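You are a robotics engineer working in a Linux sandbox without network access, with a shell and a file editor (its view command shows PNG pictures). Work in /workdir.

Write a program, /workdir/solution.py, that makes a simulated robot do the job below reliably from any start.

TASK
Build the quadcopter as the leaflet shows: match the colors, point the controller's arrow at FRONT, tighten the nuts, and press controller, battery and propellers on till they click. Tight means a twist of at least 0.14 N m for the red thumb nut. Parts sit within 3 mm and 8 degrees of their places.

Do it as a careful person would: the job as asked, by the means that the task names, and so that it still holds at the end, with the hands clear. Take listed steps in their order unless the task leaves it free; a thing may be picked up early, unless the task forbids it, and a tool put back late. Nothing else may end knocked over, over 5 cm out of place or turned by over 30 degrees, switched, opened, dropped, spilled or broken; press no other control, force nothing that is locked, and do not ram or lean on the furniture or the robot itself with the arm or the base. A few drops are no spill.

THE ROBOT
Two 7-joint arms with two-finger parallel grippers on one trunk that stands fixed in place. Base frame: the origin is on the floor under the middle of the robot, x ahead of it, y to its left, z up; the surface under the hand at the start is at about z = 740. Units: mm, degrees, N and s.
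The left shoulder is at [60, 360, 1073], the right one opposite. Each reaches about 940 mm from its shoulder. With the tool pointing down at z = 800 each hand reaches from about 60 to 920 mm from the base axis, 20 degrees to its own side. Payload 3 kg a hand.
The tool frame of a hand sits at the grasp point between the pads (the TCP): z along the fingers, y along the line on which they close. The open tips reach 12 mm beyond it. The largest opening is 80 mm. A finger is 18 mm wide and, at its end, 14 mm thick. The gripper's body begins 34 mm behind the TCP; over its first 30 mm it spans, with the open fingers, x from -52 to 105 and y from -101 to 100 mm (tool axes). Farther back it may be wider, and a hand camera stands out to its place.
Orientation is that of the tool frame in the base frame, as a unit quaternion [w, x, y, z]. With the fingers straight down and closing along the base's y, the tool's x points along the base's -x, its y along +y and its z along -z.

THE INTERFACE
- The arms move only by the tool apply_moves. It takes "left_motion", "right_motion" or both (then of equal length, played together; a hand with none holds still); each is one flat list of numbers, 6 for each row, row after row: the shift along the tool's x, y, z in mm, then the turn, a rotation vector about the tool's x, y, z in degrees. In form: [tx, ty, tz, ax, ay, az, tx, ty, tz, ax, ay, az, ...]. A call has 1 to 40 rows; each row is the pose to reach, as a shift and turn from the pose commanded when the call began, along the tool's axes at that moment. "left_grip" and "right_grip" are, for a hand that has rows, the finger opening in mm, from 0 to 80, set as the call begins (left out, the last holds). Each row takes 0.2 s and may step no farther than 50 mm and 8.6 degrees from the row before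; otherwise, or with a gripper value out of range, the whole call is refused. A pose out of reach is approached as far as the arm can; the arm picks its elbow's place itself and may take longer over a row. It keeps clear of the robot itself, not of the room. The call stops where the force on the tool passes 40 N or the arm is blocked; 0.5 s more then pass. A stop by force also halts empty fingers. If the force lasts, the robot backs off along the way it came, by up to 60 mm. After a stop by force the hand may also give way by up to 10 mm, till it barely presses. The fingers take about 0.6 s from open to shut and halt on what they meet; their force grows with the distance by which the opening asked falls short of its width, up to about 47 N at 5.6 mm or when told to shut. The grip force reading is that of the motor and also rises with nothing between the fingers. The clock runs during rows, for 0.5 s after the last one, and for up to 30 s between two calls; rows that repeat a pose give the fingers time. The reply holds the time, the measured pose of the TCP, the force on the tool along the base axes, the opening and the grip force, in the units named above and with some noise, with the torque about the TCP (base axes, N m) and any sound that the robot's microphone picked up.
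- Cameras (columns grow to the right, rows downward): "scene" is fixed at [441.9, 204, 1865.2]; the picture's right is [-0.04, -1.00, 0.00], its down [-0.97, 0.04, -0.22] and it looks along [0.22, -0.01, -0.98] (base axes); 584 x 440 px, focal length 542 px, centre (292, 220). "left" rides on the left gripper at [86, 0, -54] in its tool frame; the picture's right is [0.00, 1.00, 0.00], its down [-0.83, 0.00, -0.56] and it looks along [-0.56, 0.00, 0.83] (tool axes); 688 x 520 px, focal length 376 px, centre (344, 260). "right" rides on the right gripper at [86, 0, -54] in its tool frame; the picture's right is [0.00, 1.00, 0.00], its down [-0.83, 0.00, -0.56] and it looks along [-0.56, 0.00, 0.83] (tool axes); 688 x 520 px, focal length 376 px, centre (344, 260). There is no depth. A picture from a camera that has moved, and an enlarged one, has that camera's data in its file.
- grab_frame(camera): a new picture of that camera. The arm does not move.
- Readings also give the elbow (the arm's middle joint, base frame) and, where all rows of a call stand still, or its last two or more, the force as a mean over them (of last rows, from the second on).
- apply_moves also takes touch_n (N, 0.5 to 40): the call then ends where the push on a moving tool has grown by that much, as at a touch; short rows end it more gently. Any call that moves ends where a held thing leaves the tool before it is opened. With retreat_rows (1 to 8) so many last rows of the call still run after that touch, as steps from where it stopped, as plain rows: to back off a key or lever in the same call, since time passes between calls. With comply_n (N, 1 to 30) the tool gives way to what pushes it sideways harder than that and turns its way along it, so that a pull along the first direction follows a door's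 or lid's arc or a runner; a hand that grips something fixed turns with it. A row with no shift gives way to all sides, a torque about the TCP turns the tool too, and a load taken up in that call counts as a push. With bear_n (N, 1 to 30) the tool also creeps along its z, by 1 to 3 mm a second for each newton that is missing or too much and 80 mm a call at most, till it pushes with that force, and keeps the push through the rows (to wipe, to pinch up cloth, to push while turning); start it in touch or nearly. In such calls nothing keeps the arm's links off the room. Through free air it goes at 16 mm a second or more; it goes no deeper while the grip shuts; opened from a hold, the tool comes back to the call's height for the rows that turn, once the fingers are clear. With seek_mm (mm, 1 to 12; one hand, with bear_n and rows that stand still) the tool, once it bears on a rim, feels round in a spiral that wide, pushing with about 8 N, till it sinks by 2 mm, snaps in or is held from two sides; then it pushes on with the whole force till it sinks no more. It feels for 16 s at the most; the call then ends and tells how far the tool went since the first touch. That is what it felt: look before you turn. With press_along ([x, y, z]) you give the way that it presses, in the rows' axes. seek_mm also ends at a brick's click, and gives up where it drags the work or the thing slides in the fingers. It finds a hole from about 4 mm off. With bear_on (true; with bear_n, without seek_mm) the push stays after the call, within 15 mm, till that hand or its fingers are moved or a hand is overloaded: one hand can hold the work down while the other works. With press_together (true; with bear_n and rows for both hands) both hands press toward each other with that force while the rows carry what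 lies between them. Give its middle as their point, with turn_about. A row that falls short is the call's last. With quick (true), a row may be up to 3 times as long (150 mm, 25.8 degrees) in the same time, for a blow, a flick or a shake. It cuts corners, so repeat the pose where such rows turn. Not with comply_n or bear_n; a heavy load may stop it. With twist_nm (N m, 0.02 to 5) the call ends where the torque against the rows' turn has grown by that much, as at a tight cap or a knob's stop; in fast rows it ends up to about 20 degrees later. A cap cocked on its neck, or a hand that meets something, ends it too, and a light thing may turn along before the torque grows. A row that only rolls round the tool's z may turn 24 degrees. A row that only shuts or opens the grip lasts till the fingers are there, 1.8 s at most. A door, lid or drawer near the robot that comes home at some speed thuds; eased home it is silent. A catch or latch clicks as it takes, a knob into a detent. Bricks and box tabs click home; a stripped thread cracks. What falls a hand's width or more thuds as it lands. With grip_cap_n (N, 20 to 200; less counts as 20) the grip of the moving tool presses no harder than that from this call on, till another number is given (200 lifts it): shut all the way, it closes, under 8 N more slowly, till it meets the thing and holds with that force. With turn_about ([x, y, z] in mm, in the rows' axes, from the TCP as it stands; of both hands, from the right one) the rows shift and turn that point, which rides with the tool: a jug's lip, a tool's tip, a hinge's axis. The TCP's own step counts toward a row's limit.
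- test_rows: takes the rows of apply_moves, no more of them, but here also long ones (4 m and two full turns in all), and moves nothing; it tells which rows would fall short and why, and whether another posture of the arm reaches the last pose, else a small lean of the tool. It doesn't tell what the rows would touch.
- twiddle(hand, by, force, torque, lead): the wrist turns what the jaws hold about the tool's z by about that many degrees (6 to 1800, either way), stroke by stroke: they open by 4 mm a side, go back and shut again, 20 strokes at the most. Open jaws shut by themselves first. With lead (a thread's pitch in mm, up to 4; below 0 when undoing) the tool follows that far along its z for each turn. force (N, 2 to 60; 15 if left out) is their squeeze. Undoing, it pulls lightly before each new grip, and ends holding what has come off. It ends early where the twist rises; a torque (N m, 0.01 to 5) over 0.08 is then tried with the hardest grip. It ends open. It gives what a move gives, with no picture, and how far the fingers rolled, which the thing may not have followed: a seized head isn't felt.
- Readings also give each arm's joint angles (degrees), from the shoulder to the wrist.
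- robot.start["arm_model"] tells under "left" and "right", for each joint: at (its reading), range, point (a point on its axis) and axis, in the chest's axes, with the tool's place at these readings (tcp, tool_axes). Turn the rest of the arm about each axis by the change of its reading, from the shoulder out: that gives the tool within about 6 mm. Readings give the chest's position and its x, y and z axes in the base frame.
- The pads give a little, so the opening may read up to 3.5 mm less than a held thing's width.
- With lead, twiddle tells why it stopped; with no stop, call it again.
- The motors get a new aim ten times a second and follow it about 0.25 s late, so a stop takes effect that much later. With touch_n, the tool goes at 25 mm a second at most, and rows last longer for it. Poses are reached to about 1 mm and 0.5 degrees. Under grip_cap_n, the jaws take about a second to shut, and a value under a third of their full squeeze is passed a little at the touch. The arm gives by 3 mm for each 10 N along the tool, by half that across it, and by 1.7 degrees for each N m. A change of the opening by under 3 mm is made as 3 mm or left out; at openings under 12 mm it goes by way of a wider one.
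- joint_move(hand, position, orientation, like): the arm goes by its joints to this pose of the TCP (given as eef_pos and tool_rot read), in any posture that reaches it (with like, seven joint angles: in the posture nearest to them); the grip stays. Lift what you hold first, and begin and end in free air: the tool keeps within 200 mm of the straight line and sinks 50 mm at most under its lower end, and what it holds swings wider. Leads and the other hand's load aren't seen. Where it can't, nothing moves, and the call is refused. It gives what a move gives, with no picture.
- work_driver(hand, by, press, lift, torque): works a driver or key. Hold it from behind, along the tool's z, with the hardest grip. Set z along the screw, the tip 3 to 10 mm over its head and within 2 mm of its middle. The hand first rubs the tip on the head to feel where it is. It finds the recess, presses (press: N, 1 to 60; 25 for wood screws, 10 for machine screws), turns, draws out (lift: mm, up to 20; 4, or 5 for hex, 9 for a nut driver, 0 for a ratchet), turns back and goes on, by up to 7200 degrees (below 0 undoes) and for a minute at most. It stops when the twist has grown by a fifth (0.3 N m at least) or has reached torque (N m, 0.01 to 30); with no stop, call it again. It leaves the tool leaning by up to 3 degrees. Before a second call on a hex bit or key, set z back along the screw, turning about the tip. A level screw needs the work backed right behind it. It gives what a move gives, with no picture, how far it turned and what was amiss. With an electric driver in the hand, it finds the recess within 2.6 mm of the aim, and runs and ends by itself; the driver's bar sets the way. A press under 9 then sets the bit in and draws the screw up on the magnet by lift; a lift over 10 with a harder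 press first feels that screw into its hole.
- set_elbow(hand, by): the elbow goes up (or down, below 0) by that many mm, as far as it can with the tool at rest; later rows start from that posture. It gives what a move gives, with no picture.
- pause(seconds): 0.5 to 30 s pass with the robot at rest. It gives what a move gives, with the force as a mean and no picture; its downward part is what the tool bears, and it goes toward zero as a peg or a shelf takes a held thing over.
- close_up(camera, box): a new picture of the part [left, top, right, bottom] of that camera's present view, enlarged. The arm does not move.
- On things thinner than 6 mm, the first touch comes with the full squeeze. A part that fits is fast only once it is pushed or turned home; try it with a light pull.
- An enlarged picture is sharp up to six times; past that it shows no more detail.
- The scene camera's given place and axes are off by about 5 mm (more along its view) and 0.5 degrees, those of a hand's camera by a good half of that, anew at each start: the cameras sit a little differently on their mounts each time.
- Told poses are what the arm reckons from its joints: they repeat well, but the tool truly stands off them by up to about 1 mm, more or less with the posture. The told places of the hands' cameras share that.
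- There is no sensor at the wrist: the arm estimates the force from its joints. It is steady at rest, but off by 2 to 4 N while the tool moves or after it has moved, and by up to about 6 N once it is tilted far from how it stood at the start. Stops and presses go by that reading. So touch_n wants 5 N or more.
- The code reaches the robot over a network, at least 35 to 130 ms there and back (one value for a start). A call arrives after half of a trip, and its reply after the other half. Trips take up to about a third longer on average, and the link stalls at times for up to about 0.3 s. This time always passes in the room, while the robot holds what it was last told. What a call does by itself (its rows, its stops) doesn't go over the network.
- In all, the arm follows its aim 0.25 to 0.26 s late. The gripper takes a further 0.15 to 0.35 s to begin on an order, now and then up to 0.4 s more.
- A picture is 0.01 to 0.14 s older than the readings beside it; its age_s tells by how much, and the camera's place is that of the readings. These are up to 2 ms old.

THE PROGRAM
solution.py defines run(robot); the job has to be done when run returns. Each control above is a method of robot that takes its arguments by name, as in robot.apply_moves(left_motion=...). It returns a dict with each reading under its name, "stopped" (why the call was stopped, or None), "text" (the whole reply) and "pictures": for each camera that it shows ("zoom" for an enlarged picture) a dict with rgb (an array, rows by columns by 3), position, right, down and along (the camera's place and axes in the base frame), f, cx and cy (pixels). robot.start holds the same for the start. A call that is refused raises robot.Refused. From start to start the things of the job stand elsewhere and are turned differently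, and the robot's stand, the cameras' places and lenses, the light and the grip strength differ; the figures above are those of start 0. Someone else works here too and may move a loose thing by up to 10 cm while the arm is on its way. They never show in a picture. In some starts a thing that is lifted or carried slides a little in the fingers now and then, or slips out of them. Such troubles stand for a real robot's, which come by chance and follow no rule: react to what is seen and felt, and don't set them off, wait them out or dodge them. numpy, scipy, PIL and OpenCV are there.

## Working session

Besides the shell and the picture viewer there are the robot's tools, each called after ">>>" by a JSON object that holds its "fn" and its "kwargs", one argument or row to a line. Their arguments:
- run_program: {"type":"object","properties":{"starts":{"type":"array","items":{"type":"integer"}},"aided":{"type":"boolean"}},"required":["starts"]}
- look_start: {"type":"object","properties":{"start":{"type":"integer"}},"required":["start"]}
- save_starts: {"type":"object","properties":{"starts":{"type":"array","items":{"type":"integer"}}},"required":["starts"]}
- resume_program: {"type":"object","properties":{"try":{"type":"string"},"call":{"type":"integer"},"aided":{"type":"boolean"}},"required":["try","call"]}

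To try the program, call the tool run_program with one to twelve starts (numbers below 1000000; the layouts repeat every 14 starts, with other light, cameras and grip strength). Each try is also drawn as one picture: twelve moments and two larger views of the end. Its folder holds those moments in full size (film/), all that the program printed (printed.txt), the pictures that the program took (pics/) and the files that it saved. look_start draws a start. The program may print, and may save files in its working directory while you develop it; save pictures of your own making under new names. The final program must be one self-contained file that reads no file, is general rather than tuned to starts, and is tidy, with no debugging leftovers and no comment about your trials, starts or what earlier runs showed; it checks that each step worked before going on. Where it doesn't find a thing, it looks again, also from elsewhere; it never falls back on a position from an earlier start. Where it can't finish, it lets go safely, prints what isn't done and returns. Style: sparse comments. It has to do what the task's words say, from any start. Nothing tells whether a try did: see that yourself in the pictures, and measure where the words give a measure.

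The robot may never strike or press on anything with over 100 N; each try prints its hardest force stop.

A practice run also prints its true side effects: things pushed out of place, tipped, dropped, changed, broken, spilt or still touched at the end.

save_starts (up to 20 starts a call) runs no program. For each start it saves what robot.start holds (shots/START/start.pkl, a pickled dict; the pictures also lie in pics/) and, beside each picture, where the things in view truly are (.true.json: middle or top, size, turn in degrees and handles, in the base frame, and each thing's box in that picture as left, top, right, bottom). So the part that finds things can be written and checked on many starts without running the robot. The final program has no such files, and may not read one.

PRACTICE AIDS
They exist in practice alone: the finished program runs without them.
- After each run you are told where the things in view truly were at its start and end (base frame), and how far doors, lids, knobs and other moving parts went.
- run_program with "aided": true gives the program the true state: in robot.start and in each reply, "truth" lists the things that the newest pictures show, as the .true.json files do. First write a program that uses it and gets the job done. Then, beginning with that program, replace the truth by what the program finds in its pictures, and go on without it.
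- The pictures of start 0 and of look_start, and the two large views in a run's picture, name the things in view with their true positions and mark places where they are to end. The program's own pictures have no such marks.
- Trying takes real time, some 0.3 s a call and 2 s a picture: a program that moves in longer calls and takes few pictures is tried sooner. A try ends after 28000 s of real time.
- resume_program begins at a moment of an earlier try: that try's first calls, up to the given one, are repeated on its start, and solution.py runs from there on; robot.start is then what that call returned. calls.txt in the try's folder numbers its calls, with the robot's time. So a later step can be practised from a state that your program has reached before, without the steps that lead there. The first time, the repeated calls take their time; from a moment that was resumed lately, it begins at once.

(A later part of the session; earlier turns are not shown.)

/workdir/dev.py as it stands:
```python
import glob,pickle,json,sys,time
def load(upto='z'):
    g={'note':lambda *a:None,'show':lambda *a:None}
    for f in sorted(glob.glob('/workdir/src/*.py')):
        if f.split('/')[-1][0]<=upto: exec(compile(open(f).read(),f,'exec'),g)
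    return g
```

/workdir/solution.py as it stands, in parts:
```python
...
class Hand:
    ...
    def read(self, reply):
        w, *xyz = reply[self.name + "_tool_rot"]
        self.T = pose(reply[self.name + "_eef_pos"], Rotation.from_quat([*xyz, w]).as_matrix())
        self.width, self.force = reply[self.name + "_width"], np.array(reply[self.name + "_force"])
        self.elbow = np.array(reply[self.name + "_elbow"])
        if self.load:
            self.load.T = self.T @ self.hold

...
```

```bash
cd /workdir && cat src/g_plan.py && cat x/dev.py x/full.py x/all.py x/arms.py build.py res.py
```

```text
SLACK = 5.0


class Relief:
    """The height of the table and of all that stands on it, widened by several margins.

    A bold relief leaves nothing to spare, and takes the things of unknown height to be low.
    """

    def __init__(self, table, bodies, bold=False):
        self.table, self.bold = table, bold
        ground = np.kron(table.z + (table.heights - table.z) / (1 + 2 * bold), np.ones((2, 2))).astype(np.float32)
        self.last = np.subtract(ground.shape, 1)
        drawn = np.zeros_like(ground)
        solids = [apply(body.T, corners) for body in bodies + table.boards for corners in body.shape.points]
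        for P in sorted(solids, key=lambda P: P[:, 2].max()):
            cv2.fillConvexPoly(drawn, cv2.convexHull(self.cell(P)[:, ::-1].copy()), P[:, 2].max())
        disc = functools.partial(cv2.getStructuringElement, cv2.MORPH_ELLIPSE)
        self.maps = {mm: cv2.dilate(np.maximum(ground, drawn) - 1.2 * bold, disc((2 * int(mm / 1.5 - bold) + 1,) * 2))
                     for mm in (2, 5, 9)}

    def cell(self, P):
        return np.clip((P[..., :2] - Table.ORIGIN) * (2 / Table.CELL) + 0.5, 0, self.last).astype(np.int32)

    def gaps(self, poses, points, *margins):
        """For each margin and pose, the least height of the points over the relief."""
        found = []
        for some in np.array_split(poses, len(poses) // 100 + 1):
            P = points @ some[:, :3, :3].transpose(0, 2, 1) + some[:, None, :3, 3]
            i = self.cell(P) @ np.int32([self.last[1] + 1, 1])
            found.append([(P[..., 2] - self.maps[margin].ravel()[i]).min(1) for margin in margins])
        return np.hstack(found)

    def bears(self, shape, T):
        """Whether a part can rest there, on one level and apart from other things."""
        P = apply(T, shape.cloud[::3])
        low = P[P[:, 2] < P[:, 2].min() + 4]
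        level = np.abs(self.table.floor(low, -5) - P[:, 2].min()).max() < 3 and self.table.depth(low).min() > 12
        return level and self.gaps(T[None], shape.cloud[::3], 9)[0][0] > -1.5

    def spots(self, count):
        """Free, level places within easy reach."""
        P = np.dstack([self.table.xy, self.maps[2][::2, ::2]])
        free = (np.abs(P[..., 2] - self.table.floor(P, -3)) < 1.5) & (self.table.inset > 0)
        room = ndimage.distance_transform_edt(free) * Table.CELL
        far = np.hypot(P[..., 0] - 60, np.abs(P[..., 1]) - 360)
        merit = np.minimum(room, 80) - 0.4 * np.maximum(far - 690, 0) - 100 * (room < 22)
        for _ in range(count):
            best = P[np.unravel_index(merit.argmax(), merit.shape)]
            merit[np.linalg.norm(P - best, axis=2) < 75] = -np.inf
            yield best


def box_points(boxes, step):
    found = []
    for box in boxes:
        ends = np.reshape(box, (3, 2))
        P = grid(*(np.linspace(a, b, int(np.ceil((b - a) / step)) + 1) for a, b in ends))
        found.append(P[(P[..., None] == ends).any((1, 2))])
    return np.concatenate(found)


def jaw_boxes(width, slack=SLACK):
    """The space that the fingers sweep as they close on that width."""
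    shut, wide = gripper_boxes(width)[:6], gripper_boxes(width + 2 * slack)[:6]
    return np.where(np.arange(6) % 2, np.maximum(shut, wide), np.minimum(shut, wide))


@functools.lru_cache(maxsize=None)
def jaw_points(width):
    return box_points(jaw_boxes(width), 7)


PALM_POINTS = np.r_[box_points(gripper_boxes(0)[6:-1], 17), box_points([gripper_boxes(0)[-1], (-60, 60, -60, 60, -290, -170)], 40)]


def way_out(T, width, part, relief):
    """The direction along which the open fingers get away from a part with the most room."""
    boxes = gripper_boxes(width + 2 * SLACK)

    def room(way):
        poses = np.array([shifted(T, s * way) for s in range(4, 50, 5)])
        P = np.concatenate([apply(inverse(S), part.cloud[::2]) for S in poses])[:, None]
        own = np.maximum(boxes[:, ::2] - P, P - boxes[:, 1::2]).max(2).min()
        return min(own, relief.gaps(poses, np.r_[jaw_points(width), PALM_POINTS], 2)[0].min(), 3)
    return max((unit(s * rising(T) - (1 - s) * T[:3, 2]) for s in (1, 0.5, 0)), key=room)


class Handling:
    """The ways to hold a kind of part, as tool poses in its frame, and to set it down.

    A pinch is a point, the closing axis, the width, the point's best depth between the pads, a cost and whether it
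    serves for mounting. Stands are attitudes in which the part rests; from a lean it falls into the first of them.
    """

    def __init__(self, kind, pinches, stands=((0, 0),), leans=(), twins=(np.eye(4),)):
        self.kind, self.pinches, self.leans, self.twins = kind, pinches, leans, np.array(twins)
        self.stands = [turn(Y, pitch) @ turn(X, roll) for roll, pitch in stands]

    def grips(self):
        """Poses, widths, costs, whether they serve for mounting, and whether the part sits well within the pads."""
        found = []
        for point, axis, width, best, cost, final in self.pinches:
            boxes = np.r_[jaw_boxes(width + 1), gripper_boxes(width)[6:] + [-3, 3] * 3] + [-0.7, 0.7, 0, 0, 0, 0.7]
            first = across(0.001 * Y - Z, axis)
            depths = {best - 3, best, min(best + 3, 10), 11} if best < 11 else {best}
            asides = (0, -5.5, 5.5) if self.kind.period < 360 and width < 22 else (0,)
            for y, a, depth, aside in itertools.product((axis, -axis), np.arange(0, 360, 7.5), depths, asides):
                z = turn(axis, a) @ first
                G = pose(point, np.c_[np.cross(y, z), y, z]) @ pose((aside, 0, -depth))
                P = apply(inverse(G), self.kind.shape.cloud)[:, None]
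                if not ((P > boxes[:, ::2]) & (P < boxes[:, 1::2])).all(2).any():
                    effort = cost + 0.15 * abs(depth - best) + 0.5 * max(depth - 9, 0) + 0.3 * abs(aside)
                    found.append((G, width, effort, final, depth < 12 and not aside))
        return [np.array(column) for column in zip(*found)]

    def rate(self, poses, hands, relief, usable, mounting=False):
        """The cost of holding the part, for each hand, grip and pose."""
        G, width, _, final, _ = self.grips
        poses = np.array(poses)
        down, level = -poses[:, 2, :3] @ G[:, :3, 2].T, np.abs(poses[:, 2, :3] @ G[:, :3, 1].T)
        p, g = np.nonzero((down > (0.8 if mounting else 0.2)) & (level < 0.4) & usable & (final | (not mounting)))
        T = poses[p] @ G[g]
        reach = np.array([np.minimum(hand.margin(T), hand.margin(T + 50 * np.outer(np.r_[Z, 0], [0, 0, 0, 1])))
                          for hand in hands])
        cost = np.where(reach > -6, 0.06 * np.maximum(15 - reach, 0) + np.maximum(-reach, 0), np.inf)
        cost += np.maximum(-40 - np.outer([hand.side for hand in hands], T[:, 1, 3]), 0) / 150
        cost += (between(T[:, :3, 2], -Z) / (14 if mounting else 45)) ** 2
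        cost += 1.2 * mounting * (self.kind in ARMS.values()) * (G[g, 0, 0] > 0)  # the motor would block the camera
        for w in set(width):
            i = np.flatnonzero((width[g] == w) & np.isfinite(cost).any(0))
            tight, loose = relief.gaps(T[i], jaw_points(w), 2, 5)
            cost[:, i] += np.where(tight < 0.9, np.inf, 0.5 * np.maximum(2 - tight, 0) + 0.8 * (loose < 0.9))
            i = i[tight >= 0.9]
            tight, loose = relief.gaps(T[i], PALM_POINTS, 5, 9)
            cost[:, i] += np.where(tight < 3, np.inf, 0.1 * np.clip(12 - loose, 0, 12))
        table = np.full((len(hands), len(G), len(poses)), np.inf)
        table[:, g, p] = cost
        return table

    def alike(self, T):
        return list(T @ self.twins)

    def stops(self, hands, relief, usable):
        """Ways to rest the part on the way: poses, the best of them to put it in, that cost, and that of taking it again."""
        shape = self.kind.shape

        def resting(R, spot, above):
            return pose(np.r_[(spot - R @ shape.middle)[:2], spot[2] + above - (shape.corners @ R[2]).min()], R)

        for spot, (k, stand), yaw in itertools.product(relief.spots(7), enumerate(self.stands), range(0, 360, 30)):
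            R = turn(Z, yaw) @ stand
            spun = len(self.twins) > 4 and k == 0
            if (yaw == 0 or not spun) and relief.bears(shape, resting(R, spot, 0)):
                ways = [(T, float(k > 0)) for T in self.alike(resting(R, spot, 0))]
                ways += [(resting(R @ S[:3, :3] @ turn(axis, lean), spot, 1), 0.5 + lean / max(self.leans))
                         for lean in self.leans * (k == 0) for S in self.twins if S[2, 2] > 0 for axis in (X, Y, -X, -Y)]
                poses, risk = zip(*ways)
                cost = self.rate(poses, hands, relief, usable)
                yield poses, (cost + risk).argmin(2), (cost + risk).min(2), cost[..., :len(self.twins)].min(2)


SPINS = [flat(yaw=a) for a in range(0, 360, 15)]
HALVES = [np.eye(4), flat(yaw=180)]
ARM_PINCHES = ([((x, 0, 28), Y, 17.8, 4, cost, x > -50) for x, cost in [(-42, 0), (-30, 0.4), (-58, 0.6), (-78, 1.5)]]
               + [((x, 0, 28), Z, 7.8, 6, cost, False) for x, cost in [(-30, 0.2), (-45, 0.5), (-65, 1.2), (-88, 2.5)]]
               + [((0, 0, 43), turn(Z, a) @ X, 27.6, 5, 0.3, False) for a in range(0, 180, 30)]
               + [((0, 0, 46), X, 27.6, 5, 0.9, False)]
               + [((0, 0, 8), turn(Z, a) @ X, 11.7, 7, 1, False) for a in range(0, 180, 30)])
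PROPELLER_PINCHES = [((0, 0, 8), Y, 13.7, 7, 0, True), ((0, 0, 16.2), X, 13.7, 7, 1, False),
                     ((0, 0, 8.5), Z, 16.8, 7, 1, False), ((0, 0, 8.5), Z, 16.8, 14, 1, False)]
HANDLING = {handling.kind: handling for handling in [
    Handling(PLATE, [((0, 0, 29), axis, 15.8, 9, 0, True) for axis in (X, Y)]),
    *(Handling(kind, ARM_PINCHES, [(0, -14.4), (97, -4), (-97, -4)]) for kind in ARMS.values()),
    Handling(CONTROLLER, [((0, 0, 7.5), axis, 39.4, 7, 0, True) for axis in (X, Y)] + [((0, 0, 6), Z, 11.8, 3, 0, False)],
             [(0, 0), (90, 0), (0, 90)], [25]),
    Handling(SPACER, [((0, 0, 15), Y, 12.9, 7, 0, True), ((0, 0, 10), Y, 12.9, 7, 0.4, True),
                      ((0, 0, 10), Z, 19.6, 7, 1, False), ((0, 0, 10), Z, 19.6, 14, 1, False)],
             [(0, 0), (90, 0)], [9], SPINS + [S @ pose((0, 0, 19.9), turn(X, 180)) for S in SPINS]),
    Handling(DECK, [((0, 0, 8), Y, 40.6, 9, 0, True)], twins=HALVES),
    Handling(NUT, [((0, 0, 15), Y, 21.5, 8, 0, True), ((0, 0, 10), Z, 19.8, 5, 1, False)], [(0, 0), (90, 0)], [15], SPINS),
    Handling(BATTERY, [((0, 0, 17), Y, 33.6, 6, 0, True), ((0, 0, 11.5), X, 69.5, 6, 1, False),
                       ((0, 0, 11.5), Z, 22.9, 3, 0, False)], [(0, 0), (90, 0)], [25], HALVES),
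    *(Handling(kind, PROPELLER_PINCHES, [(0, 0), (90, 0)], [15, 30], HALVES) for kind in PROPELLERS.values())]}


class Plan:
    """One carry: the hand takes the part, lying at start, by the grip and brings it to goal."""

    def __init__(self, part, start, hand, grip, width, goal, final, cost):
        self.part, self.start, self.hand, self.grip, self.width = part, start, hand, grip, width
        self.goal, self.final, self.cost, self.way = goal, final, cost, Z


def plan_carry(part, seats, hands, here, there, shunned=(), staged=True):
    """The first carry of the best way to bring a part to one of the seats or, with none, out of the way.

    The reliefs for taking it and for setting it down leave the part out.
    """
    handling = HANDLING[part.kind]
    G, width, effort, _, firm = handling.grips
    spins = (0, 5, 10) if here.bold and part.kind.period < 90 else (0,)
    starts = np.array([T for a in spins for T in handling.alike(part.T @ flat(yaw=a))])
    take = handling.rate(starts, hands, here, firm | here.bold) + 4 * here.bold
    for tried in shunned:
        if tried.part.kind is part.kind and distance(tried.start, part.T) < 15:
            apart = np.linalg.norm((starts @ G[:, None] - tried.start @ tried.grip)[..., :3, :] * [20, 20, 20, 1], axis=(2, 3))
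            take[hands.index(tried.hand)] += 2.0 * (apart < 14)
    usable = firm | np.isfinite(take).any((0, 2))
    goals = [T for S in seats or [part.T] for T in handling.alike(S) if T[2, 2] > 0 or not seats]
    mount = handling.rate(goals, hands, there, usable & bool(seats), True)
    direct = mount.min(2)
    onward = direct if seats else np.zeros_like(direct)
    stops = list(handling.stops(hands, there, usable)) if staged and np.isfinite(take).any() else []
    for _ in range((3 if seats else 1) * bool(stops)):
        via = np.array([put + (again + effort + onward).min() + 3 for *_, put, again in stops])
        onward = via.min(0) if not seats else np.minimum(direct, via.min(0))
    onward = onward if stops else direct
    total = take + (effort + onward)[..., None]
    h, g, k = np.unravel_index(total.argmin(), total.shape)
    final, goal = onward[h, g] == direct[h, g], goals[mount[h, g].argmin()]
    if not final:
        poses, best, *_ = stops[via[:, h, g].argmin()]
        goal = poses[best[h, g]]
    return Plan(part, starts[k], hands[h], G[g], width[g], goal, final, total[h, g, k])


def building_sites(plate, hands, relief, bare):
    """Poses for the plate with their costs: room for the arms all round, in reach of both hands.

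    The relief holds all the other parts; bare leaves out the arms, which will be gone.
    """
    table, sites = relief.table, []
    arms = np.concatenate([apply(arm_seat(a), ARMS[BLUE].shape.corners[::3]) for a in CORNERS])
    motors = np.array([arm_seat(a)[:3, 3] for a in CORNERS])
    places = [plate.T] + [flat(x, y, table.z, a) for x, y, a in grid(np.arange(600, 800, 10), np.arange(-160, 161, 16), range(0, 90, 15))]
    places = np.array(places)
    feet = motors @ places[:, :3, :3].transpose(0, 2, 1) + places[:, None, :3, 3]
    far = np.array([np.linalg.norm((feet - hand.shoulder)[..., :2], axis=2) for hand in hands])
    cost = ((np.maximum(far - 770, 0) / 60) ** 2).sum((0, 2)) + (np.maximum(far.min(0) - 790, 0) / 10).sum(1)
    cost += np.maximum(30 - table.depth(feet).min(1), 0) / 8
    clear = np.minimum(bare.gaps(places, arms, 9)[0], relief.gaps(places, plate.shape.cloud[::9], 9)[0]) > -2
    roomy = bare.gaps(places, arms * [1.15, 1.15, 1], 9)[0] > -2
    cost += 1.0 * ~roomy + 0.7 * (relief.gaps(places, arms, 9)[0] < -2) + np.where(clear & (table.depth(feet).min(1) > 14), 0, np.inf)
    return places, cost


def arm_seat(corner):
    return flat(*around(MOTOR, corner), 0, corner)


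def spinning(hand, seat):
    """The pose over a nut's seat from which the hand can roll farthest, and how far."""
    poses = np.array([pose(seat[:3, 3] + 23 * Z, turn(Z, -a) @ DOWN) for a in range(0, 360, 6)])
    free = np.tile(hand.margin(poses) > 2, 2)
    runs = [np.append(free[i:i + 48], False).argmin() for i in range(len(poses))]
    return poses[np.argmax(runs)], 6 * (max(runs) - 1)


def plan_brace(seats, arms, hands, reliefs):
    """A grip on a motor that leaves the other hand free to spin over nuts, and which of the seats these are."""
    best = np.inf, None, None
    ranges = [np.array([spinning(hand.other, seat)[1] for seat in seats]) for hand in hands]
    for arm, relief in zip(arms, reliefs):
        handling = HANDLING[arm.kind]
        G, width, effort, *_ = handling.grips
        cost = handling.rate([arm.T], hands, relief, width > 25)[..., 0] + effort
        for h, g in np.argwhere(np.isfinite(cost)):
            P = apply(arm.T @ G[g], PALM_POINTS) - np.array(seats)[:, None, :3, 3]
            room = (np.linalg.norm(P[..., :2], axis=2) - np.where(P[..., 2] > 45, 107, 60)).min(1)
            free = (room > 12) & (ranges[h] > 120)
            if free.any():
                crossing = max(-hands[h].side * (P[free, :, 1].mean() - 60 * hands[h].side), 0) / 40
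                total = cost[h, g] + crossing + max(45 - room[free].min(), 0) / 8 - 1.5 * free.sum() - ranges[h][free].min() / 100
                best = min(best, (total, Plan(arm, arm.T, hands[h], G[g], width[g], arm.T, False, total), free), key=lambda b: b[0])
    return best[1:]
import pickle, time, os, io
np.set_printoptions(suppress=True, linewidth=200)
LOG = open('dev.txt', 'w')
STATE = dict(calls=0, t=0, n=0, t0=time.time(), hard=0)

class Done(Exception): pass

class Counting:
    def __init__(self, robot): self.__dict__['r'] = robot
    def __getattr__(self, k):
        v = getattr(self.r, k)
        if k in ('start', 'Refused'): return v
        def f(**a):
            out = v(**a)
            STATE['calls'] += 1
            STATE['t'] = out.get('time_s', STATE['t'])
            trace(k, a, out)
            return out
        return f

TRACE = open('trace.txt', 'w')
def trace(k, a, out):
    h = 'left' if 'left_motion' in a or a.get('hand') == 'left' else 'right'
    arg = {n: (f"{len(v)//6}rows" if n.endswith('motion') else v) for n, v in a.items()}
    line = f"{STATE['calls']} {STATE['t']:.1f} {k} {arg}"
    if h + '_eef_pos' in out and k != 'pause':
        w, *xyz = out[h + '_tool_rot']; lean, yaw = leaning(Rotation.from_quat([*xyz, w]).as_matrix())
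        line += f" -> {out[h+'_eef_pos']} yaw {yaw:.1f} lean {np.degrees(lean[:2]).round(1)} w {out[h+'_width']} F {out[h+'_force']} q {np.round(out[h+'_joint angles']).astype(int).tolist()} {out['stopped'] or ''}"
    print(line, file=TRACE, flush=True)

class Pk(pickle.Pickler):
    def persistent_id(self, o):
        if isinstance(o, Counting): return ('robot', 0)
        if isinstance(o, Kind) and o in KINDS: return ('kind', KINDS.index(o))
        if isinstance(o, type) and globals().get(o.__name__) is o and o.__module__ == Kind.__module__: return ('class', o.__name__)
        if isinstance(o, Shape):
            for i, k in enumerate(KINDS):
                if k.shape is o: return ('shape', i)
        if isinstance(o, dict) and 'text' in o: return ('reply', 0)

def load_state(path, robot):
    class U(pickle.Unpickler):
        def persistent_load(self, p):
            return dict(robot=lambda: robot, kind=lambda: KINDS[p[1]], shape=lambda: KINDS[p[1]].shape, reply=lambda: robot.start)[p[0]]() if p[0] != 'class' else globals()[p[1]]
    job = U(open(path, 'rb')).load()
    STATE['calls'] = int(path.split('ck')[-1][:-4])
    for h in job.hands: h.read(robot.start)
    for b in job.frame + job.loose: b.T = pose(b.T[:3, 3], Rotation.from_matrix(b.T[:3, :3]).as_matrix())
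    return job

def note(*a):
    if a[0] == 'CHECK':
        a[1].hands[0].rest()
        a[1].first_views = []
        with open(f"ck{STATE['calls']}.pkl", 'wb') as f: Pk(f).dump(a[1])
        if STATE.get('until') and STATE['until'](a[1]): raise Done()
        return
    if a[0] == 'SAID':
        x = [l for l in said(a[1]) if 'changed by as much' not in l and 'truth' not in l and 'stops so far' not in l]
        if not x: return
        a = ('   said', x)
    if a[0] == 'TEST':
        if 'every row is in reach' in a[1]: return
        a = ('   test', a[1][:5] + a[1][a[1].find('('):][:140].replace('(1 is at the shoulder)', ''))
    if a[0] == '   ' and not STATE.get('verbose'): return
    print(f"[{STATE['calls']} {STATE['t']:.0f}s {time.time()-STATE['t0']:.0f} c{time.process_time():.0f}]", *a, file=LOG, flush=True)

def show(tag, views, bodies, others):
    ims = []
    for v in views:
        im = np.clip(v.rgb * 0.95, 0, 255).astype(np.uint8)[..., ::-1].copy()
        for b in bodies:
            c = Contour(b, v, list(bodies) + list(others), 1)
            for u in c.uv if c.count else []:
                im[int(round(u[1])), int(round(u[0]))] = (255, 0, 255) if b is bodies[-1] else (0, 255, 255)
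        ims.append(cv2.copyMakeBorder(im, 0, 540 - im.shape[0], 0, 0, 0) if im.shape[0] < 540 else im[:540])
    cv2.imwrite(f"s{STATE['calls']:04d}_{tag}.jpg", np.hstack(ims), [cv2.IMWRITE_JPEG_QUALITY, 93])

def said(reply):
    usual = ('time_s', 'left_eef', 'left_tool', 'left_force', 'left_mean', 'left_wrist', 'left_width', 'left_grasp', 'left_joint', 'left_elbow', 'left joints', 'chest')
    return [l[:150] for l in reply['text'].replace('right', 'left').split('\n') if not l.startswith(usual)]
_run = run
def run(robot):
    import traceback, resource
    STATE['until'] = UNTIL
    try: _run(Counting(robot))
    except Done: pass
    except Exception: note(traceback.format_exc())
    note('END mem', resource.getrusage(resource.RUSAGE_SELF).ru_maxrss // 1024)
UNTIL = None
UNTIL = lambda job: len(job.built) >= 4
"""python3 build.py [extra.py ...]: concatenates src (+ extras) into solution.py; without extras, dev lines (note/show) are stripped"""
import glob,sys,re
parts=[open(f).read().strip('\n') for f in sorted(glob.glob('/workdir/src/*.py'))+sys.argv[1:]]
s='\n\n\n'.join(parts)+'\n'
if not sys.argv[1:]: s=re.sub(r'(?m)^ *(note|show)\(.*\n','',s)
open('/workdir/solution.py','w').write(s)
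"""res.py RUN CALL [until expr on job] [extra.py]: builds solution.py to go on from a checkpoint"""
import sys, os
run, call = sys.argv[1], int(sys.argv[2]); until = sys.argv[3] if len(sys.argv) > 3 else 'False'
assert os.path.exists(f'{run}/ck{call}.pkl'), sorted(f for f in os.listdir(run) if f.startswith('ck'))
open('x/_res.py', 'w').write(f'''_Job = Job
def _make(robot):
    return load_state('/workdir/{run}/ck{call}.pkl', robot)
_src = run
def _resumed(robot):
    job = _make(robot)
    STATE['first'] = STATE['calls']
    job.build()
    job.let_go()
    for hand in job.hands: job.park(hand)
    print('undone', job.undone())
run = _resumed
UNTIL = lambda job: {until}
''')
os.system('python3 build.py x/dev.py x/_res.py ' + ' '.join(sys.argv[4:]) + ' x/full.py')
```

```bash
cd /workdir && python3 build.py x/dev.py x/full.py x/all.py && python3 -c "import ast;ast.parse(open('solution.py').read())" && free -m
```

```text
               total        used        free      shared  buff/cache   available
Mem:            3984         355        3358          13         513        3629
Swap:              0           0           0
```

>>> {"fn": "run_program", "kwargs": {
  "starts": [56,58,62,63,64,65,67,68]
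}}

```text
start 56: the program ran to its end; ended at 1792 s after 1071 calls; force stops 0; side effects: none; picture: runs/027_start56/film.png
truly, at the start (base frame, mm): quadcopter belly plate middle [681.0, 82.0, 773.0], turned -47.0 degrees; orange motor arm middle [667.0, 586.0, 763.0], turned 41.0 degrees; deck spacer middle [677.0, 394.0, 758.0], turned 132.0 degrees; blue motor arm middle [768.0, 464.0, 777.0], turned 0.0 degrees; deck spacer middle [818.0, 499.0, 758.0], turned -89.0 degrees; orange motor arm middle [825.0, 306.0, 758.0], turned 83.0 degrees; deck spacer middle [678.0, 449.0, 758.0], turned -27.0 degrees; blue motor arm middle [768.0, 406.0, 777.0], turned 0.0 degrees; deck spacer middle [611.0, 441.0, 758.0], turned 149.0 degrees; battery deck middle [643.0, -93.0, 754.0], turned -109.0 degrees; orange propeller middle [762.0, -155.0, 757.0], turned -2.0 degrees; red thumb nut middle [655.0, -241.0, 758.0], turned -92.0 degrees; blue propeller middle [764.0, -97.0, 757.0], turned -2.0 degrees; red thumb nut middle [653.0, -291.0, 758.0], turned -92.0 degrees; orange propeller middle [760.0, -213.0, 757.0], turned -2.0 degrees; red thumb nut middle [601.0, -239.0, 758.0], turned -92.0 degrees
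truly, at the end (base frame, mm): quadcopter belly plate middle [640.0, 61.0, 773.0], turned -90.0 degrees; orange motor arm middle [691.0, 8.0, 770.0], turned -47.0 degrees; deck spacer middle [672.0, 29.0, 782.0], turned 133.0 degrees; blue motor arm middle [691.0, 114.0, 770.0], turned 46.0 degrees; orange motor arm middle [587.0, 112.0, 770.0], turned 138.0 degrees; deck spacer middle [672.0, 93.0, 782.0], turned 123.0 degrees; blue motor arm middle [588.0, 9.0, 770.0], turned -135.0 degrees; deck spacer middle [608.0, 29.0, 782.0], turned 7.0 degrees; battery deck middle [640.0, 62.0, 798.0], turned -90.0 degrees; orange propeller middle [556.0, 140.0, 799.0], turned 138.0 degrees; red thumb nut middle [608.0, 30.0, 805.0], turned 140.0 degrees; blue propeller middle [720.0, 144.0, 799.0], turned 46.0 degrees; red thumb nut middle [672.0, 29.0, 805.0], turned 168.0 degrees; orange propeller middle [719.0, -22.0, 799.0], turned 132.0 degrees; red thumb nut middle [608.0, 94.0, 805.0], turned -53.0 degrees; blue propeller middle [559.0, -20.0, 799.0], turned -136.0 degrees
Trouble: the spacer is not in the fingers as it should be
Trouble: the battery slipped out of the fingers
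The quadcopter is built.

start 58: the program ran to its end; ended at 1556 s after 941 calls; force stops 0; side effects: none; picture: runs/027_start58/film.png
truly, at the start (base frame, mm): quadcopter belly plate middle [800.0, 131.0, 773.0], turned -79.0 degrees; orange motor arm middle [805.0, 635.0, 760.0], turned -64.0 degrees; deck spacer middle [736.0, 530.0, 758.0], turned -18.0 degrees; blue motor arm middle [818.0, 464.0, 777.0], turned 0.0 degrees; deck spacer middle [699.0, 591.0, 750.0], turned 98.0 degrees; orange motor arm middle [857.0, 333.0, 763.0], turned -1.0 degrees; deck spacer middle [713.0, 486.0, 758.0], turned 167.0 degrees; blue motor arm middle [818.0, 406.0, 777.0], turned 0.0 degrees; deck spacer middle [723.0, 430.0, 758.0], turned -67.0 degrees; battery deck middle [669.0, -68.0, 754.0], turned 8.0 degrees; orange propeller middle [830.0, -158.0, 757.0], turned -7.0 degrees; red thumb nut middle [715.0, -233.0, 758.0], turned -97.0 degrees; blue propeller middle [837.0, -101.0, 757.0], turned -7.0 degrees; red thumb nut middle [697.0, -301.0, 758.0], turned -117.0 degrees; orange propeller middle [822.0, -216.0, 757.0], turned -7.0 degrees; red thumb nut middle [662.0, -226.0, 758.0], turned -97.0 degrees
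truly, at the end (base frame, mm): quadcopter belly plate middle [691.0, 62.0, 773.0], turned -93.0 degrees; orange motor arm middle [641.0, 116.0, 770.0], turned 134.0 degrees; deck spacer middle [657.0, 32.0, 782.0], turned -43.0 degrees; blue motor arm middle [636.0, 13.0, 770.0], turned -137.0 degrees; deck spacer middle [721.0, 29.0, 782.0], turned -47.0 degrees; orange motor arm middle [740.0, 8.0, 770.0], turned -47.0 degrees; deck spacer middle [724.0, 93.0, 782.0], turned 17.0 degrees; blue motor arm middle [745.0, 111.0, 770.0], turned 42.0 degrees; battery deck middle [691.0, 62.0, 798.0], turned -94.0 degrees; orange propeller middle [612.0, 146.0, 799.0], turned -45.0 degrees; red thumb nut middle [721.0, 28.0, 805.0], turned -117.0 degrees; blue propeller middle [776.0, 139.0, 799.0], turned 42.0 degrees; red thumb nut middle [725.0, 92.0, 805.0], turned -130.0 degrees; orange propeller middle [769.0, -23.0, 799.0], turned -48.0 degrees; red thumb nut middle [657.0, 32.0, 805.0], turned 102.0 degrees; blue propeller middle [606.0, -15.0, 799.0], turned 42.0 degrees
The quadcopter is built.

start 62: the program ran to its end; ended at 2359 s after 1393 calls; force stops 0; side effects: none; picture: runs/027_start62/film.png
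truly, at the start (base frame, mm): quadcopter belly plate middle [713.0, 95.0, 773.0], turned 4.0 degrees; orange motor arm middle [716.0, 574.0, 775.0], turned 108.0 degrees; deck spacer middle [614.0, 507.0, 758.0], turned 179.0 degrees; blue motor arm middle [774.0, 600.0, 758.0], turned -99.0 degrees; deck spacer middle [609.0, 443.0, 758.0], turned -25.0 degrees; orange motor arm middle [750.0, 224.0, 753.0], turned 165.0 degrees; deck spacer middle [844.0, 474.0, 758.0], turned 51.0 degrees; blue motor arm middle [768.0, 406.0, 777.0], turned 0.0 degrees; deck spacer middle [641.0, 592.0, 750.0], turned -76.0 degrees; battery deck middle [638.0, -106.0, 754.0], turned -81.0 degrees; orange propeller middle [774.0, -136.0, 757.0], turned 9.0 degrees; red thumb nut middle [685.0, -240.0, 758.0], turned -81.0 degrees; blue propeller middle [765.0, -79.0, 757.0], turned 9.0 degrees; red thumb nut middle [690.0, -306.0, 758.0], turned -21.0 degrees; orange propeller middle [783.0, -193.0, 757.0], turned 9.0 degrees; red thumb nut middle [632.0, -248.0, 758.0], turned -81.0 degrees
truly, at the end (base frame, mm): quadcopter belly plate middle [639.0, 93.0, 773.0], turned -98.0 degrees; orange motor arm middle [683.0, 34.0, 770.0], turned -54.0 degrees; blue motor arm middle [581.0, 48.0, 770.0], turned -142.0 degrees; orange motor arm middle [593.0, 150.0, 770.0], turned 130.0 degrees; deck spacer middle [666.0, 57.0, 782.0], turned 180.0 degrees; blue motor arm middle [697.0, 138.0, 770.0], turned 38.0 degrees; deck spacer middle [603.0, 66.0, 782.0], turned 41.0 degrees; battery deck middle [639.0, 94.0, 798.0], turned -98.0 degrees; orange propeller middle [566.0, 182.0, 799.0], turned -49.0 degrees; red thumb nut middle [666.0, 58.0, 805.0], turned 112.0 degrees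; blue propeller middle [730.0, 164.0, 799.0], turned 38.0 degrees; red thumb nut middle [603.0, 66.0, 805.0], turned 171.0 degrees; orange propeller middle [707.0, 1.0, 799.0], turned -55.0 degrees; red thumb nut middle [612.0, 129.0, 805.0], turned 172.0 degrees; blue propeller middle [548.0, 23.0, 799.0], turned 38.0 degrees; red thumb nut middle [675.0, 121.0, 805.0], turned -154.0 degrees
Trouble: the fingers met something on their way to the orange arm
Trouble: the right hand was stopped: stopped in row 14 (right hand): the held thing left the tool; the commanded pose is now the measured one
Trouble: the frame is not where it was
Trouble: the right hand was stopped: stopped in row 9 (right hand): the held thing left the tool; the commanded pose is now the measured one
Trouble: the right hand was stopped: stopped in row 9 (right hand): the held thing left the tool; the commanded pose is now the measured one
Trouble: the right hand was stopped: it fell short
The quadcopter is built.

start 63: the program ran to its end; ended at 1224 s after 697 calls; force stops 1, the hardest at 44 N; side effects: none; picture: runs/027_start63/film.png
truly, at the start (base frame, mm): quadcopter belly plate middle [664.0, -97.0, 773.0], turned -139.0 degrees; orange motor arm middle [778.0, 316.0, 777.0], turned -3.0 degrees; deck spacer middle [562.0, 300.0, 750.0], turned -163.0 degrees; blue motor arm middle [776.0, 258.0, 777.0], turned -3.0 degrees; deck spacer middle [680.0, 211.0, 758.0], turned 84.0 degrees; orange motor arm middle [806.0, 30.0, 753.0], turned -1.0 degrees; deck spacer middle [694.0, 398.0, 750.0], turned -53.0 degrees; blue motor arm middle [806.0, 185.0, 766.0], turned 174.0 degrees; deck spacer middle [765.0, 396.0, 750.0], turned -126.0 degrees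; battery deck middle [662.0, -318.0, 754.0], turned -87.0 degrees; orange propeller middle [794.0, -363.0, 757.0], turned 3.0 degrees; red thumb nut middle [694.0, -457.0, 758.0], turned -87.0 degrees; blue propeller middle [791.0, -305.0, 757.0], turned 3.0 degrees; red thumb nut middle [697.0, -507.0, 758.0], turned -87.0 degrees; orange propeller middle [790.0, -409.0, 755.0], turned 14.0 degrees; red thumb nut middle [640.0, -459.0, 758.0], turned -87.0 degrees
truly, at the end (base frame, mm): quadcopter belly plate middle [570.0, -70.0, 773.0], turned -127.0 degrees; orange motor arm middle [560.0, 3.0, 770.0], turned 97.0 degrees; deck spacer middle [562.0, 300.0, 750.0], turned -163.0 degrees; blue motor arm middle [643.0, -58.0, 770.0], turned 9.0 degrees; deck spacer middle [680.0, 211.0, 758.0], turned 84.0 degrees; orange motor arm middle [806.0, 30.0, 753.0], turned -1.0 degrees; deck spacer middle [694.0, 398.0, 750.0], turned -53.0 degrees; blue motor arm middle [497.0, -75.0, 770.0], turned 177.0 degrees; deck spacer middle [765.0, 396.0, 750.0], turned -126.0 degrees; battery deck middle [662.0, -318.0, 754.0], turned -87.0 degrees; orange propeller middle [794.0, -363.0, 757.0], turned 3.0 degrees; red thumb nut middle [694.0, -457.0, 758.0], turned -87.0 degrees; blue propeller middle [791.0, -305.0, 757.0], turned 3.0 degrees; red thumb nut middle [697.0, -507.0, 758.0], turned -87.0 degrees; orange propeller middle [790.0, -409.0, 755.0], turned 14.0 degrees; red thumb nut middle [640.0, -459.0, 758.0], turned -87.0 degrees
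Trouble: the orange arm has shifted in the fingers
Trouble: the left hand was stopped: it fell short
Trouble: the blue arm is not seated
Trouble: the frame is not where it was
Trouble: the frame is not where it was
Trouble: the frame is not where it was
Trouble: the frame is not where it was
Trouble: the frame is not where it was
Trouble: the frame is not where it was
Not done: blue arm, orange arm, controller, spacer, spacer, spacer, spacer, deck, nut, nut, nut, nut, battery, blue propeller, orange propeller, blue propeller, orange propeller

start 64: the program ran to its end; ended at 1715 s after 1096 calls; force stops 1, the hardest at 45 N; side effects: none; picture: runs/027_start64/film.png
truly, at the start (base frame, mm): quadcopter belly plate middle [818.0, 161.0, 773.0], turned -92.0 degrees; orange motor arm middle [723.0, 588.0, 760.0], turned 166.0 degrees; deck spacer middle [695.0, 537.0, 758.0], turned -90.0 degrees; blue motor arm middle [877.0, 563.0, 763.0], turned 101.0 degrees; deck spacer middle [721.0, 493.0, 758.0], turned 114.0 degrees; orange motor arm middle [847.0, 259.0, 760.0], turned 146.0 degrees; deck spacer middle [684.0, 419.0, 758.0], turned 110.0 degrees; blue motor arm middle [805.0, 450.0, 777.0], turned 5.0 degrees; deck spacer middle [663.0, 478.0, 758.0], turned 118.0 degrees; battery deck middle [698.0, -99.0, 754.0], turned -85.0 degrees; orange propeller middle [832.0, -139.0, 757.0], turned 5.0 degrees; red thumb nut middle [754.0, -245.0, 758.0], turned 46.0 degrees; blue propeller middle [827.0, -81.0, 757.0], turned 5.0 degrees; red thumb nut middle [740.0, -286.0, 758.0], turned -85.0 degrees; orange propeller middle [837.0, -196.0, 757.0], turned 5.0 degrees; red thumb nut middle [682.0, -241.0, 758.0], turned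 -85.0 degrees
truly, at the end (base frame, mm): quadcopter belly plate middle [673.0, 95.0, 773.0], turned -104.0 degrees; orange motor arm middle [633.0, 157.0, 770.0], turned 124.0 degrees; deck spacer middle [712.0, 119.0, 782.0], turned -159.0 degrees; blue motor arm middle [611.0, 56.0, 770.0], turned -147.0 degrees; deck spacer middle [649.0, 134.0, 782.0], turned 5.0 degrees; orange motor arm middle [712.0, 33.0, 770.0], turned -56.0 degrees; deck spacer middle [634.0, 71.0, 782.0], turned -178.0 degrees; blue motor arm middle [735.0, 135.0, 770.0], turned 34.0 degrees; deck spacer middle [696.0, 57.0, 782.0], turned 73.0 degrees; battery deck middle [673.0, 96.0, 798.0], turned -103.0 degrees; orange propeller middle [610.0, 191.0, 799.0], turned 124.0 degrees; red thumb nut middle [696.0, 56.0, 805.0], turned -27.0 degrees; blue propeller middle [769.0, 158.0, 799.0], turned -146.0 degrees; red thumb nut middle [634.0, 72.0, 805.0], turned -103.0 degrees; orange propeller middle [735.0, -1.0, 799.0], turned 123.0 degrees; red thumb nut middle [649.0, 134.0, 805.0], turned -108.0 degrees
Trouble: a nut is not in the fingers as it should be
The quadcopter is built.

start 65: the program ran to its end; ended at 3513 s after 1909 calls; force stops 2, the hardest at 44 N; side effects: none; picture: runs/027_start65/film.png
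truly, at the start (base frame, mm): quadcopter belly plate middle [732.0, 44.0, 773.0], turned 5.0 degrees; orange motor arm middle [867.0, 373.0, 764.0], turned -175.0 degrees; deck spacer middle [876.0, 438.0, 746.0], turned -1.0 degrees; blue motor arm middle [818.0, 314.0, 777.0], turned 0.0 degrees; deck spacer middle [685.0, 285.0, 758.0], turned 137.0 degrees; orange motor arm middle [921.0, 180.0, 753.0], turned -82.0 degrees; deck spacer middle [787.0, 428.0, 750.0], turned 87.0 degrees; blue motor arm middle [690.0, 400.0, 768.0], turned 176.0 degrees; deck spacer middle [660.0, 353.0, 758.0], turned -90.0 degrees; battery deck middle [679.0, -252.0, 754.0], turned -94.0 degrees; orange propeller middle [805.0, -311.0, 757.0], turned -4.0 degrees; red thumb nut middle [696.0, -393.0, 758.0], turned -94.0 degrees; blue propeller middle [809.0, -253.0, 757.0], turned -4.0 degrees; red thumb nut middle [704.0, -459.0, 758.0], turned 28.0 degrees; orange propeller middle [801.0, -369.0, 757.0], turned -4.0 degrees; red thumb nut middle [642.0, -390.0, 758.0], turned -94.0 degrees
truly, at the end (base frame, mm): quadcopter belly plate middle [696.0, 2.0, 773.0], turned -94.0 degrees; orange motor arm middle [746.0, -53.0, 770.0], turned -46.0 degrees; deck spacer middle [726.0, -32.0, 782.0], turned -171.0 degrees; blue motor arm middle [641.0, -47.0, 770.0], turned -138.0 degrees; deck spacer middle [730.0, 32.0, 782.0], turned -37.0 degrees; orange motor arm middle [647.0, 57.0, 770.0], turned 131.0 degrees; deck spacer middle [666.0, 36.0, 782.0], turned 134.0 degrees; blue motor arm middle [751.0, 51.0, 770.0], turned 42.0 degrees; deck spacer middle [662.0, -28.0, 782.0], turned 20.0 degrees; battery deck middle [695.0, 3.0, 798.0], turned -94.0 degrees;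 orange propeller middle [775.0, -83.0, 799.0], turned -47.0 degrees; red thumb nut middle [666.0, 36.0, 805.0], turned 152.0 degrees; blue propeller middle [610.0, -74.0, 799.0], turned 41.0 degrees; red thumb nut middle [730.0, 32.0, 805.0], turned 167.0 degrees; orange propeller middle [620.0, 88.0, 799.0], turned -49.0 degrees; red thumb nut middle [726.0, -32.0, 805.0], turned -114.0 degrees
Trouble: the plate slipped out of the fingers
Trouble: the spacer slipped out of the fingers
Trouble: the spacer slipped out of the fingers
Trouble: the deck slipped out of the fingers
The quadcopter is built.

start 67: the program ran to its end; ended at 1314 s after 939 calls; force stops 0; side effects: none; picture: runs/027_start67/film.png
truly, at the start (base frame, mm): quadcopter belly plate middle [736.0, 9.0, 773.0], turned -72.0 degrees; orange motor arm middle [828.0, 499.0, 758.0], turned -99.0 degrees; deck spacer middle [680.0, 464.0, 758.0], turned 112.0 degrees; blue motor arm middle [856.0, 373.0, 766.0], turned -167.0 degrees; deck spacer middle [741.0, 498.0, 750.0], turned 150.0 degrees; orange motor arm middle [815.0, 147.0, 760.0], turned 98.0 degrees; deck spacer middle [728.0, 419.0, 758.0], turned 113.0 degrees; blue motor arm middle [818.0, 306.0, 777.0], turned 0.0 degrees; deck spacer middle [660.0, 365.0, 758.0], turned 19.0 degrees; battery deck middle [683.0, -206.0, 754.0], turned -88.0 degrees; orange propeller middle [815.0, -253.0, 757.0], turned 2.0 degrees; red thumb nut middle [714.0, -346.0, 758.0], turned -88.0 degrees; blue propeller middle [813.0, -195.0, 757.0], turned 2.0 degrees; red thumb nut middle [715.0, -395.0, 758.0], turned -88.0 degrees; orange propeller middle [817.0, -311.0, 757.0], turned 2.0 degrees; red thumb nut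 middle [660.0, -347.0, 758.0], turned -88.0 degrees
truly, at the end (base frame, mm): quadcopter belly plate middle [690.0, 0.0, 773.0], turned -90.0 degrees; orange motor arm middle [639.0, 52.0, 770.0], turned 135.0 degrees; deck spacer middle [680.0, 463.0, 758.0], turned 112.0 degrees; blue motor arm middle [742.0, 51.0, 770.0], turned 45.0 degrees; deck spacer middle [658.0, 31.0, 782.0], turned 78.0 degrees; orange motor arm middle [742.0, -52.0, 770.0], turned -45.0 degrees; deck spacer middle [729.0, 414.0, 758.0], turned 124.0 degrees; blue motor arm middle [638.0, -52.0, 770.0], turned -135.0 degrees; deck spacer middle [723.0, 31.0, 782.0], turned -167.0 degrees; battery deck middle [683.0, -206.0, 754.0], turned -88.0 degrees; orange propeller middle [815.0, -253.0, 757.0], turned 2.0 degrees; red thumb nut middle [714.0, -346.0, 758.0], turned -88.0 degrees; blue propeller middle [813.0, -195.0, 757.0], turned 2.0 degrees; red thumb nut middle [715.0, -395.0, 758.0], turned -88.0 degrees; orange propeller middle [817.0, -311.0, 757.0], turned 2.0 degrees; red thumb nut middle [660.0, -347.0, 758.0], turned -88.0 degrees
Trouble: the left hand does not reach its goal
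Trouble: the left hand does not reach its goal
Trouble: the left hand does not reach its goal
Trouble: the left hand does not reach its goal
Trouble: the left hand does not reach its goal
Trouble: the left hand does not reach its goal
Trouble: the left hand does not reach its goal
Not done: spacer, spacer, deck, nut, nut, nut, nut, battery, blue propeller, orange propeller, blue propeller, orange propeller

start 68: the program ran to its end; ended at 1974 s after 1169 calls; force stops 2, the hardest at 47 N; side effects: none; picture: runs/027_start68/film.png
truly, at the start (base frame, mm): quadcopter belly plate middle [708.0, -30.0, 773.0], turned 119.0 degrees; orange motor arm middle [767.0, 483.0, 758.0], turned -99.0 degrees; deck spacer middle [830.0, 454.0, 758.0], turned 78.0 degrees; blue motor arm middle [767.0, 364.0, 777.0], turned 0.0 degrees; deck spacer middle [698.0, 464.0, 758.0], turned 117.0 degrees; orange motor arm middle [692.0, 214.0, 758.0], turned -64.0 degrees; deck spacer middle [712.0, 424.0, 758.0], turned -167.0 degrees; blue motor arm middle [767.0, 306.0, 777.0], turned 0.0 degrees; deck spacer middle [610.0, 473.0, 750.0], turned -19.0 degrees; battery deck middle [629.0, -203.0, 754.0], turned 25.0 degrees; orange propeller middle [796.0, -257.0, 757.0], turned 2.0 degrees; red thumb nut middle [695.0, -350.0, 758.0], turned -88.0 degrees; blue propeller middle [794.0, -199.0, 757.0], turned 2.0 degrees; red thumb nut middle [692.0, -409.0, 758.0], turned 4.0 degrees; orange propeller middle [798.0, -315.0, 757.0], turned 2.0 degrees; red thumb nut middle [642.0, -352.0, 758.0], turned -88.0 degrees
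truly, at the end (base frame, mm): quadcopter belly plate middle [644.0, 3.0, 773.0], turned -92.0 degrees; orange motor arm middle [695.0, -51.0, 770.0], turned -47.0 degrees; deck spacer middle [613.0, 37.0, 782.0], turned -164.0 degrees; blue motor arm middle [697.0, 55.0, 770.0], turned 45.0 degrees; deck spacer middle [678.0, 34.0, 782.0], turned 30.0 degrees; orange motor arm middle [593.0, 56.0, 770.0], turned 135.0 degrees; blue motor arm middle [591.0, -47.0, 770.0], turned -136.0 degrees; deck spacer middle [611.0, -27.0, 782.0], turned -26.0 degrees; battery deck middle [645.0, 4.0, 798.0], turned -92.0 degrees; orange propeller middle [723.0, -81.0, 799.0], turned 133.0 degrees; red thumb nut middle [614.0, 36.0, 805.0], turned 116.0 degrees; blue propeller middle [561.0, -76.0, 799.0], turned 43.0 degrees; red thumb nut middle [678.0, 34.0, 805.0], turned -173.0 degrees; orange propeller middle [564.0, 85.0, 799.0], turned -44.0 degrees; red thumb nut middle [675.0, -30.0, 805.0], turned 16.0 degrees; blue propeller middle [727.0, 84.0, 799.0], turned -135.0 degrees
Trouble: the spacer is not in the fingers as it should be
Trouble: the blue propeller slipped out of the fingers
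The quadcopter is built.
```

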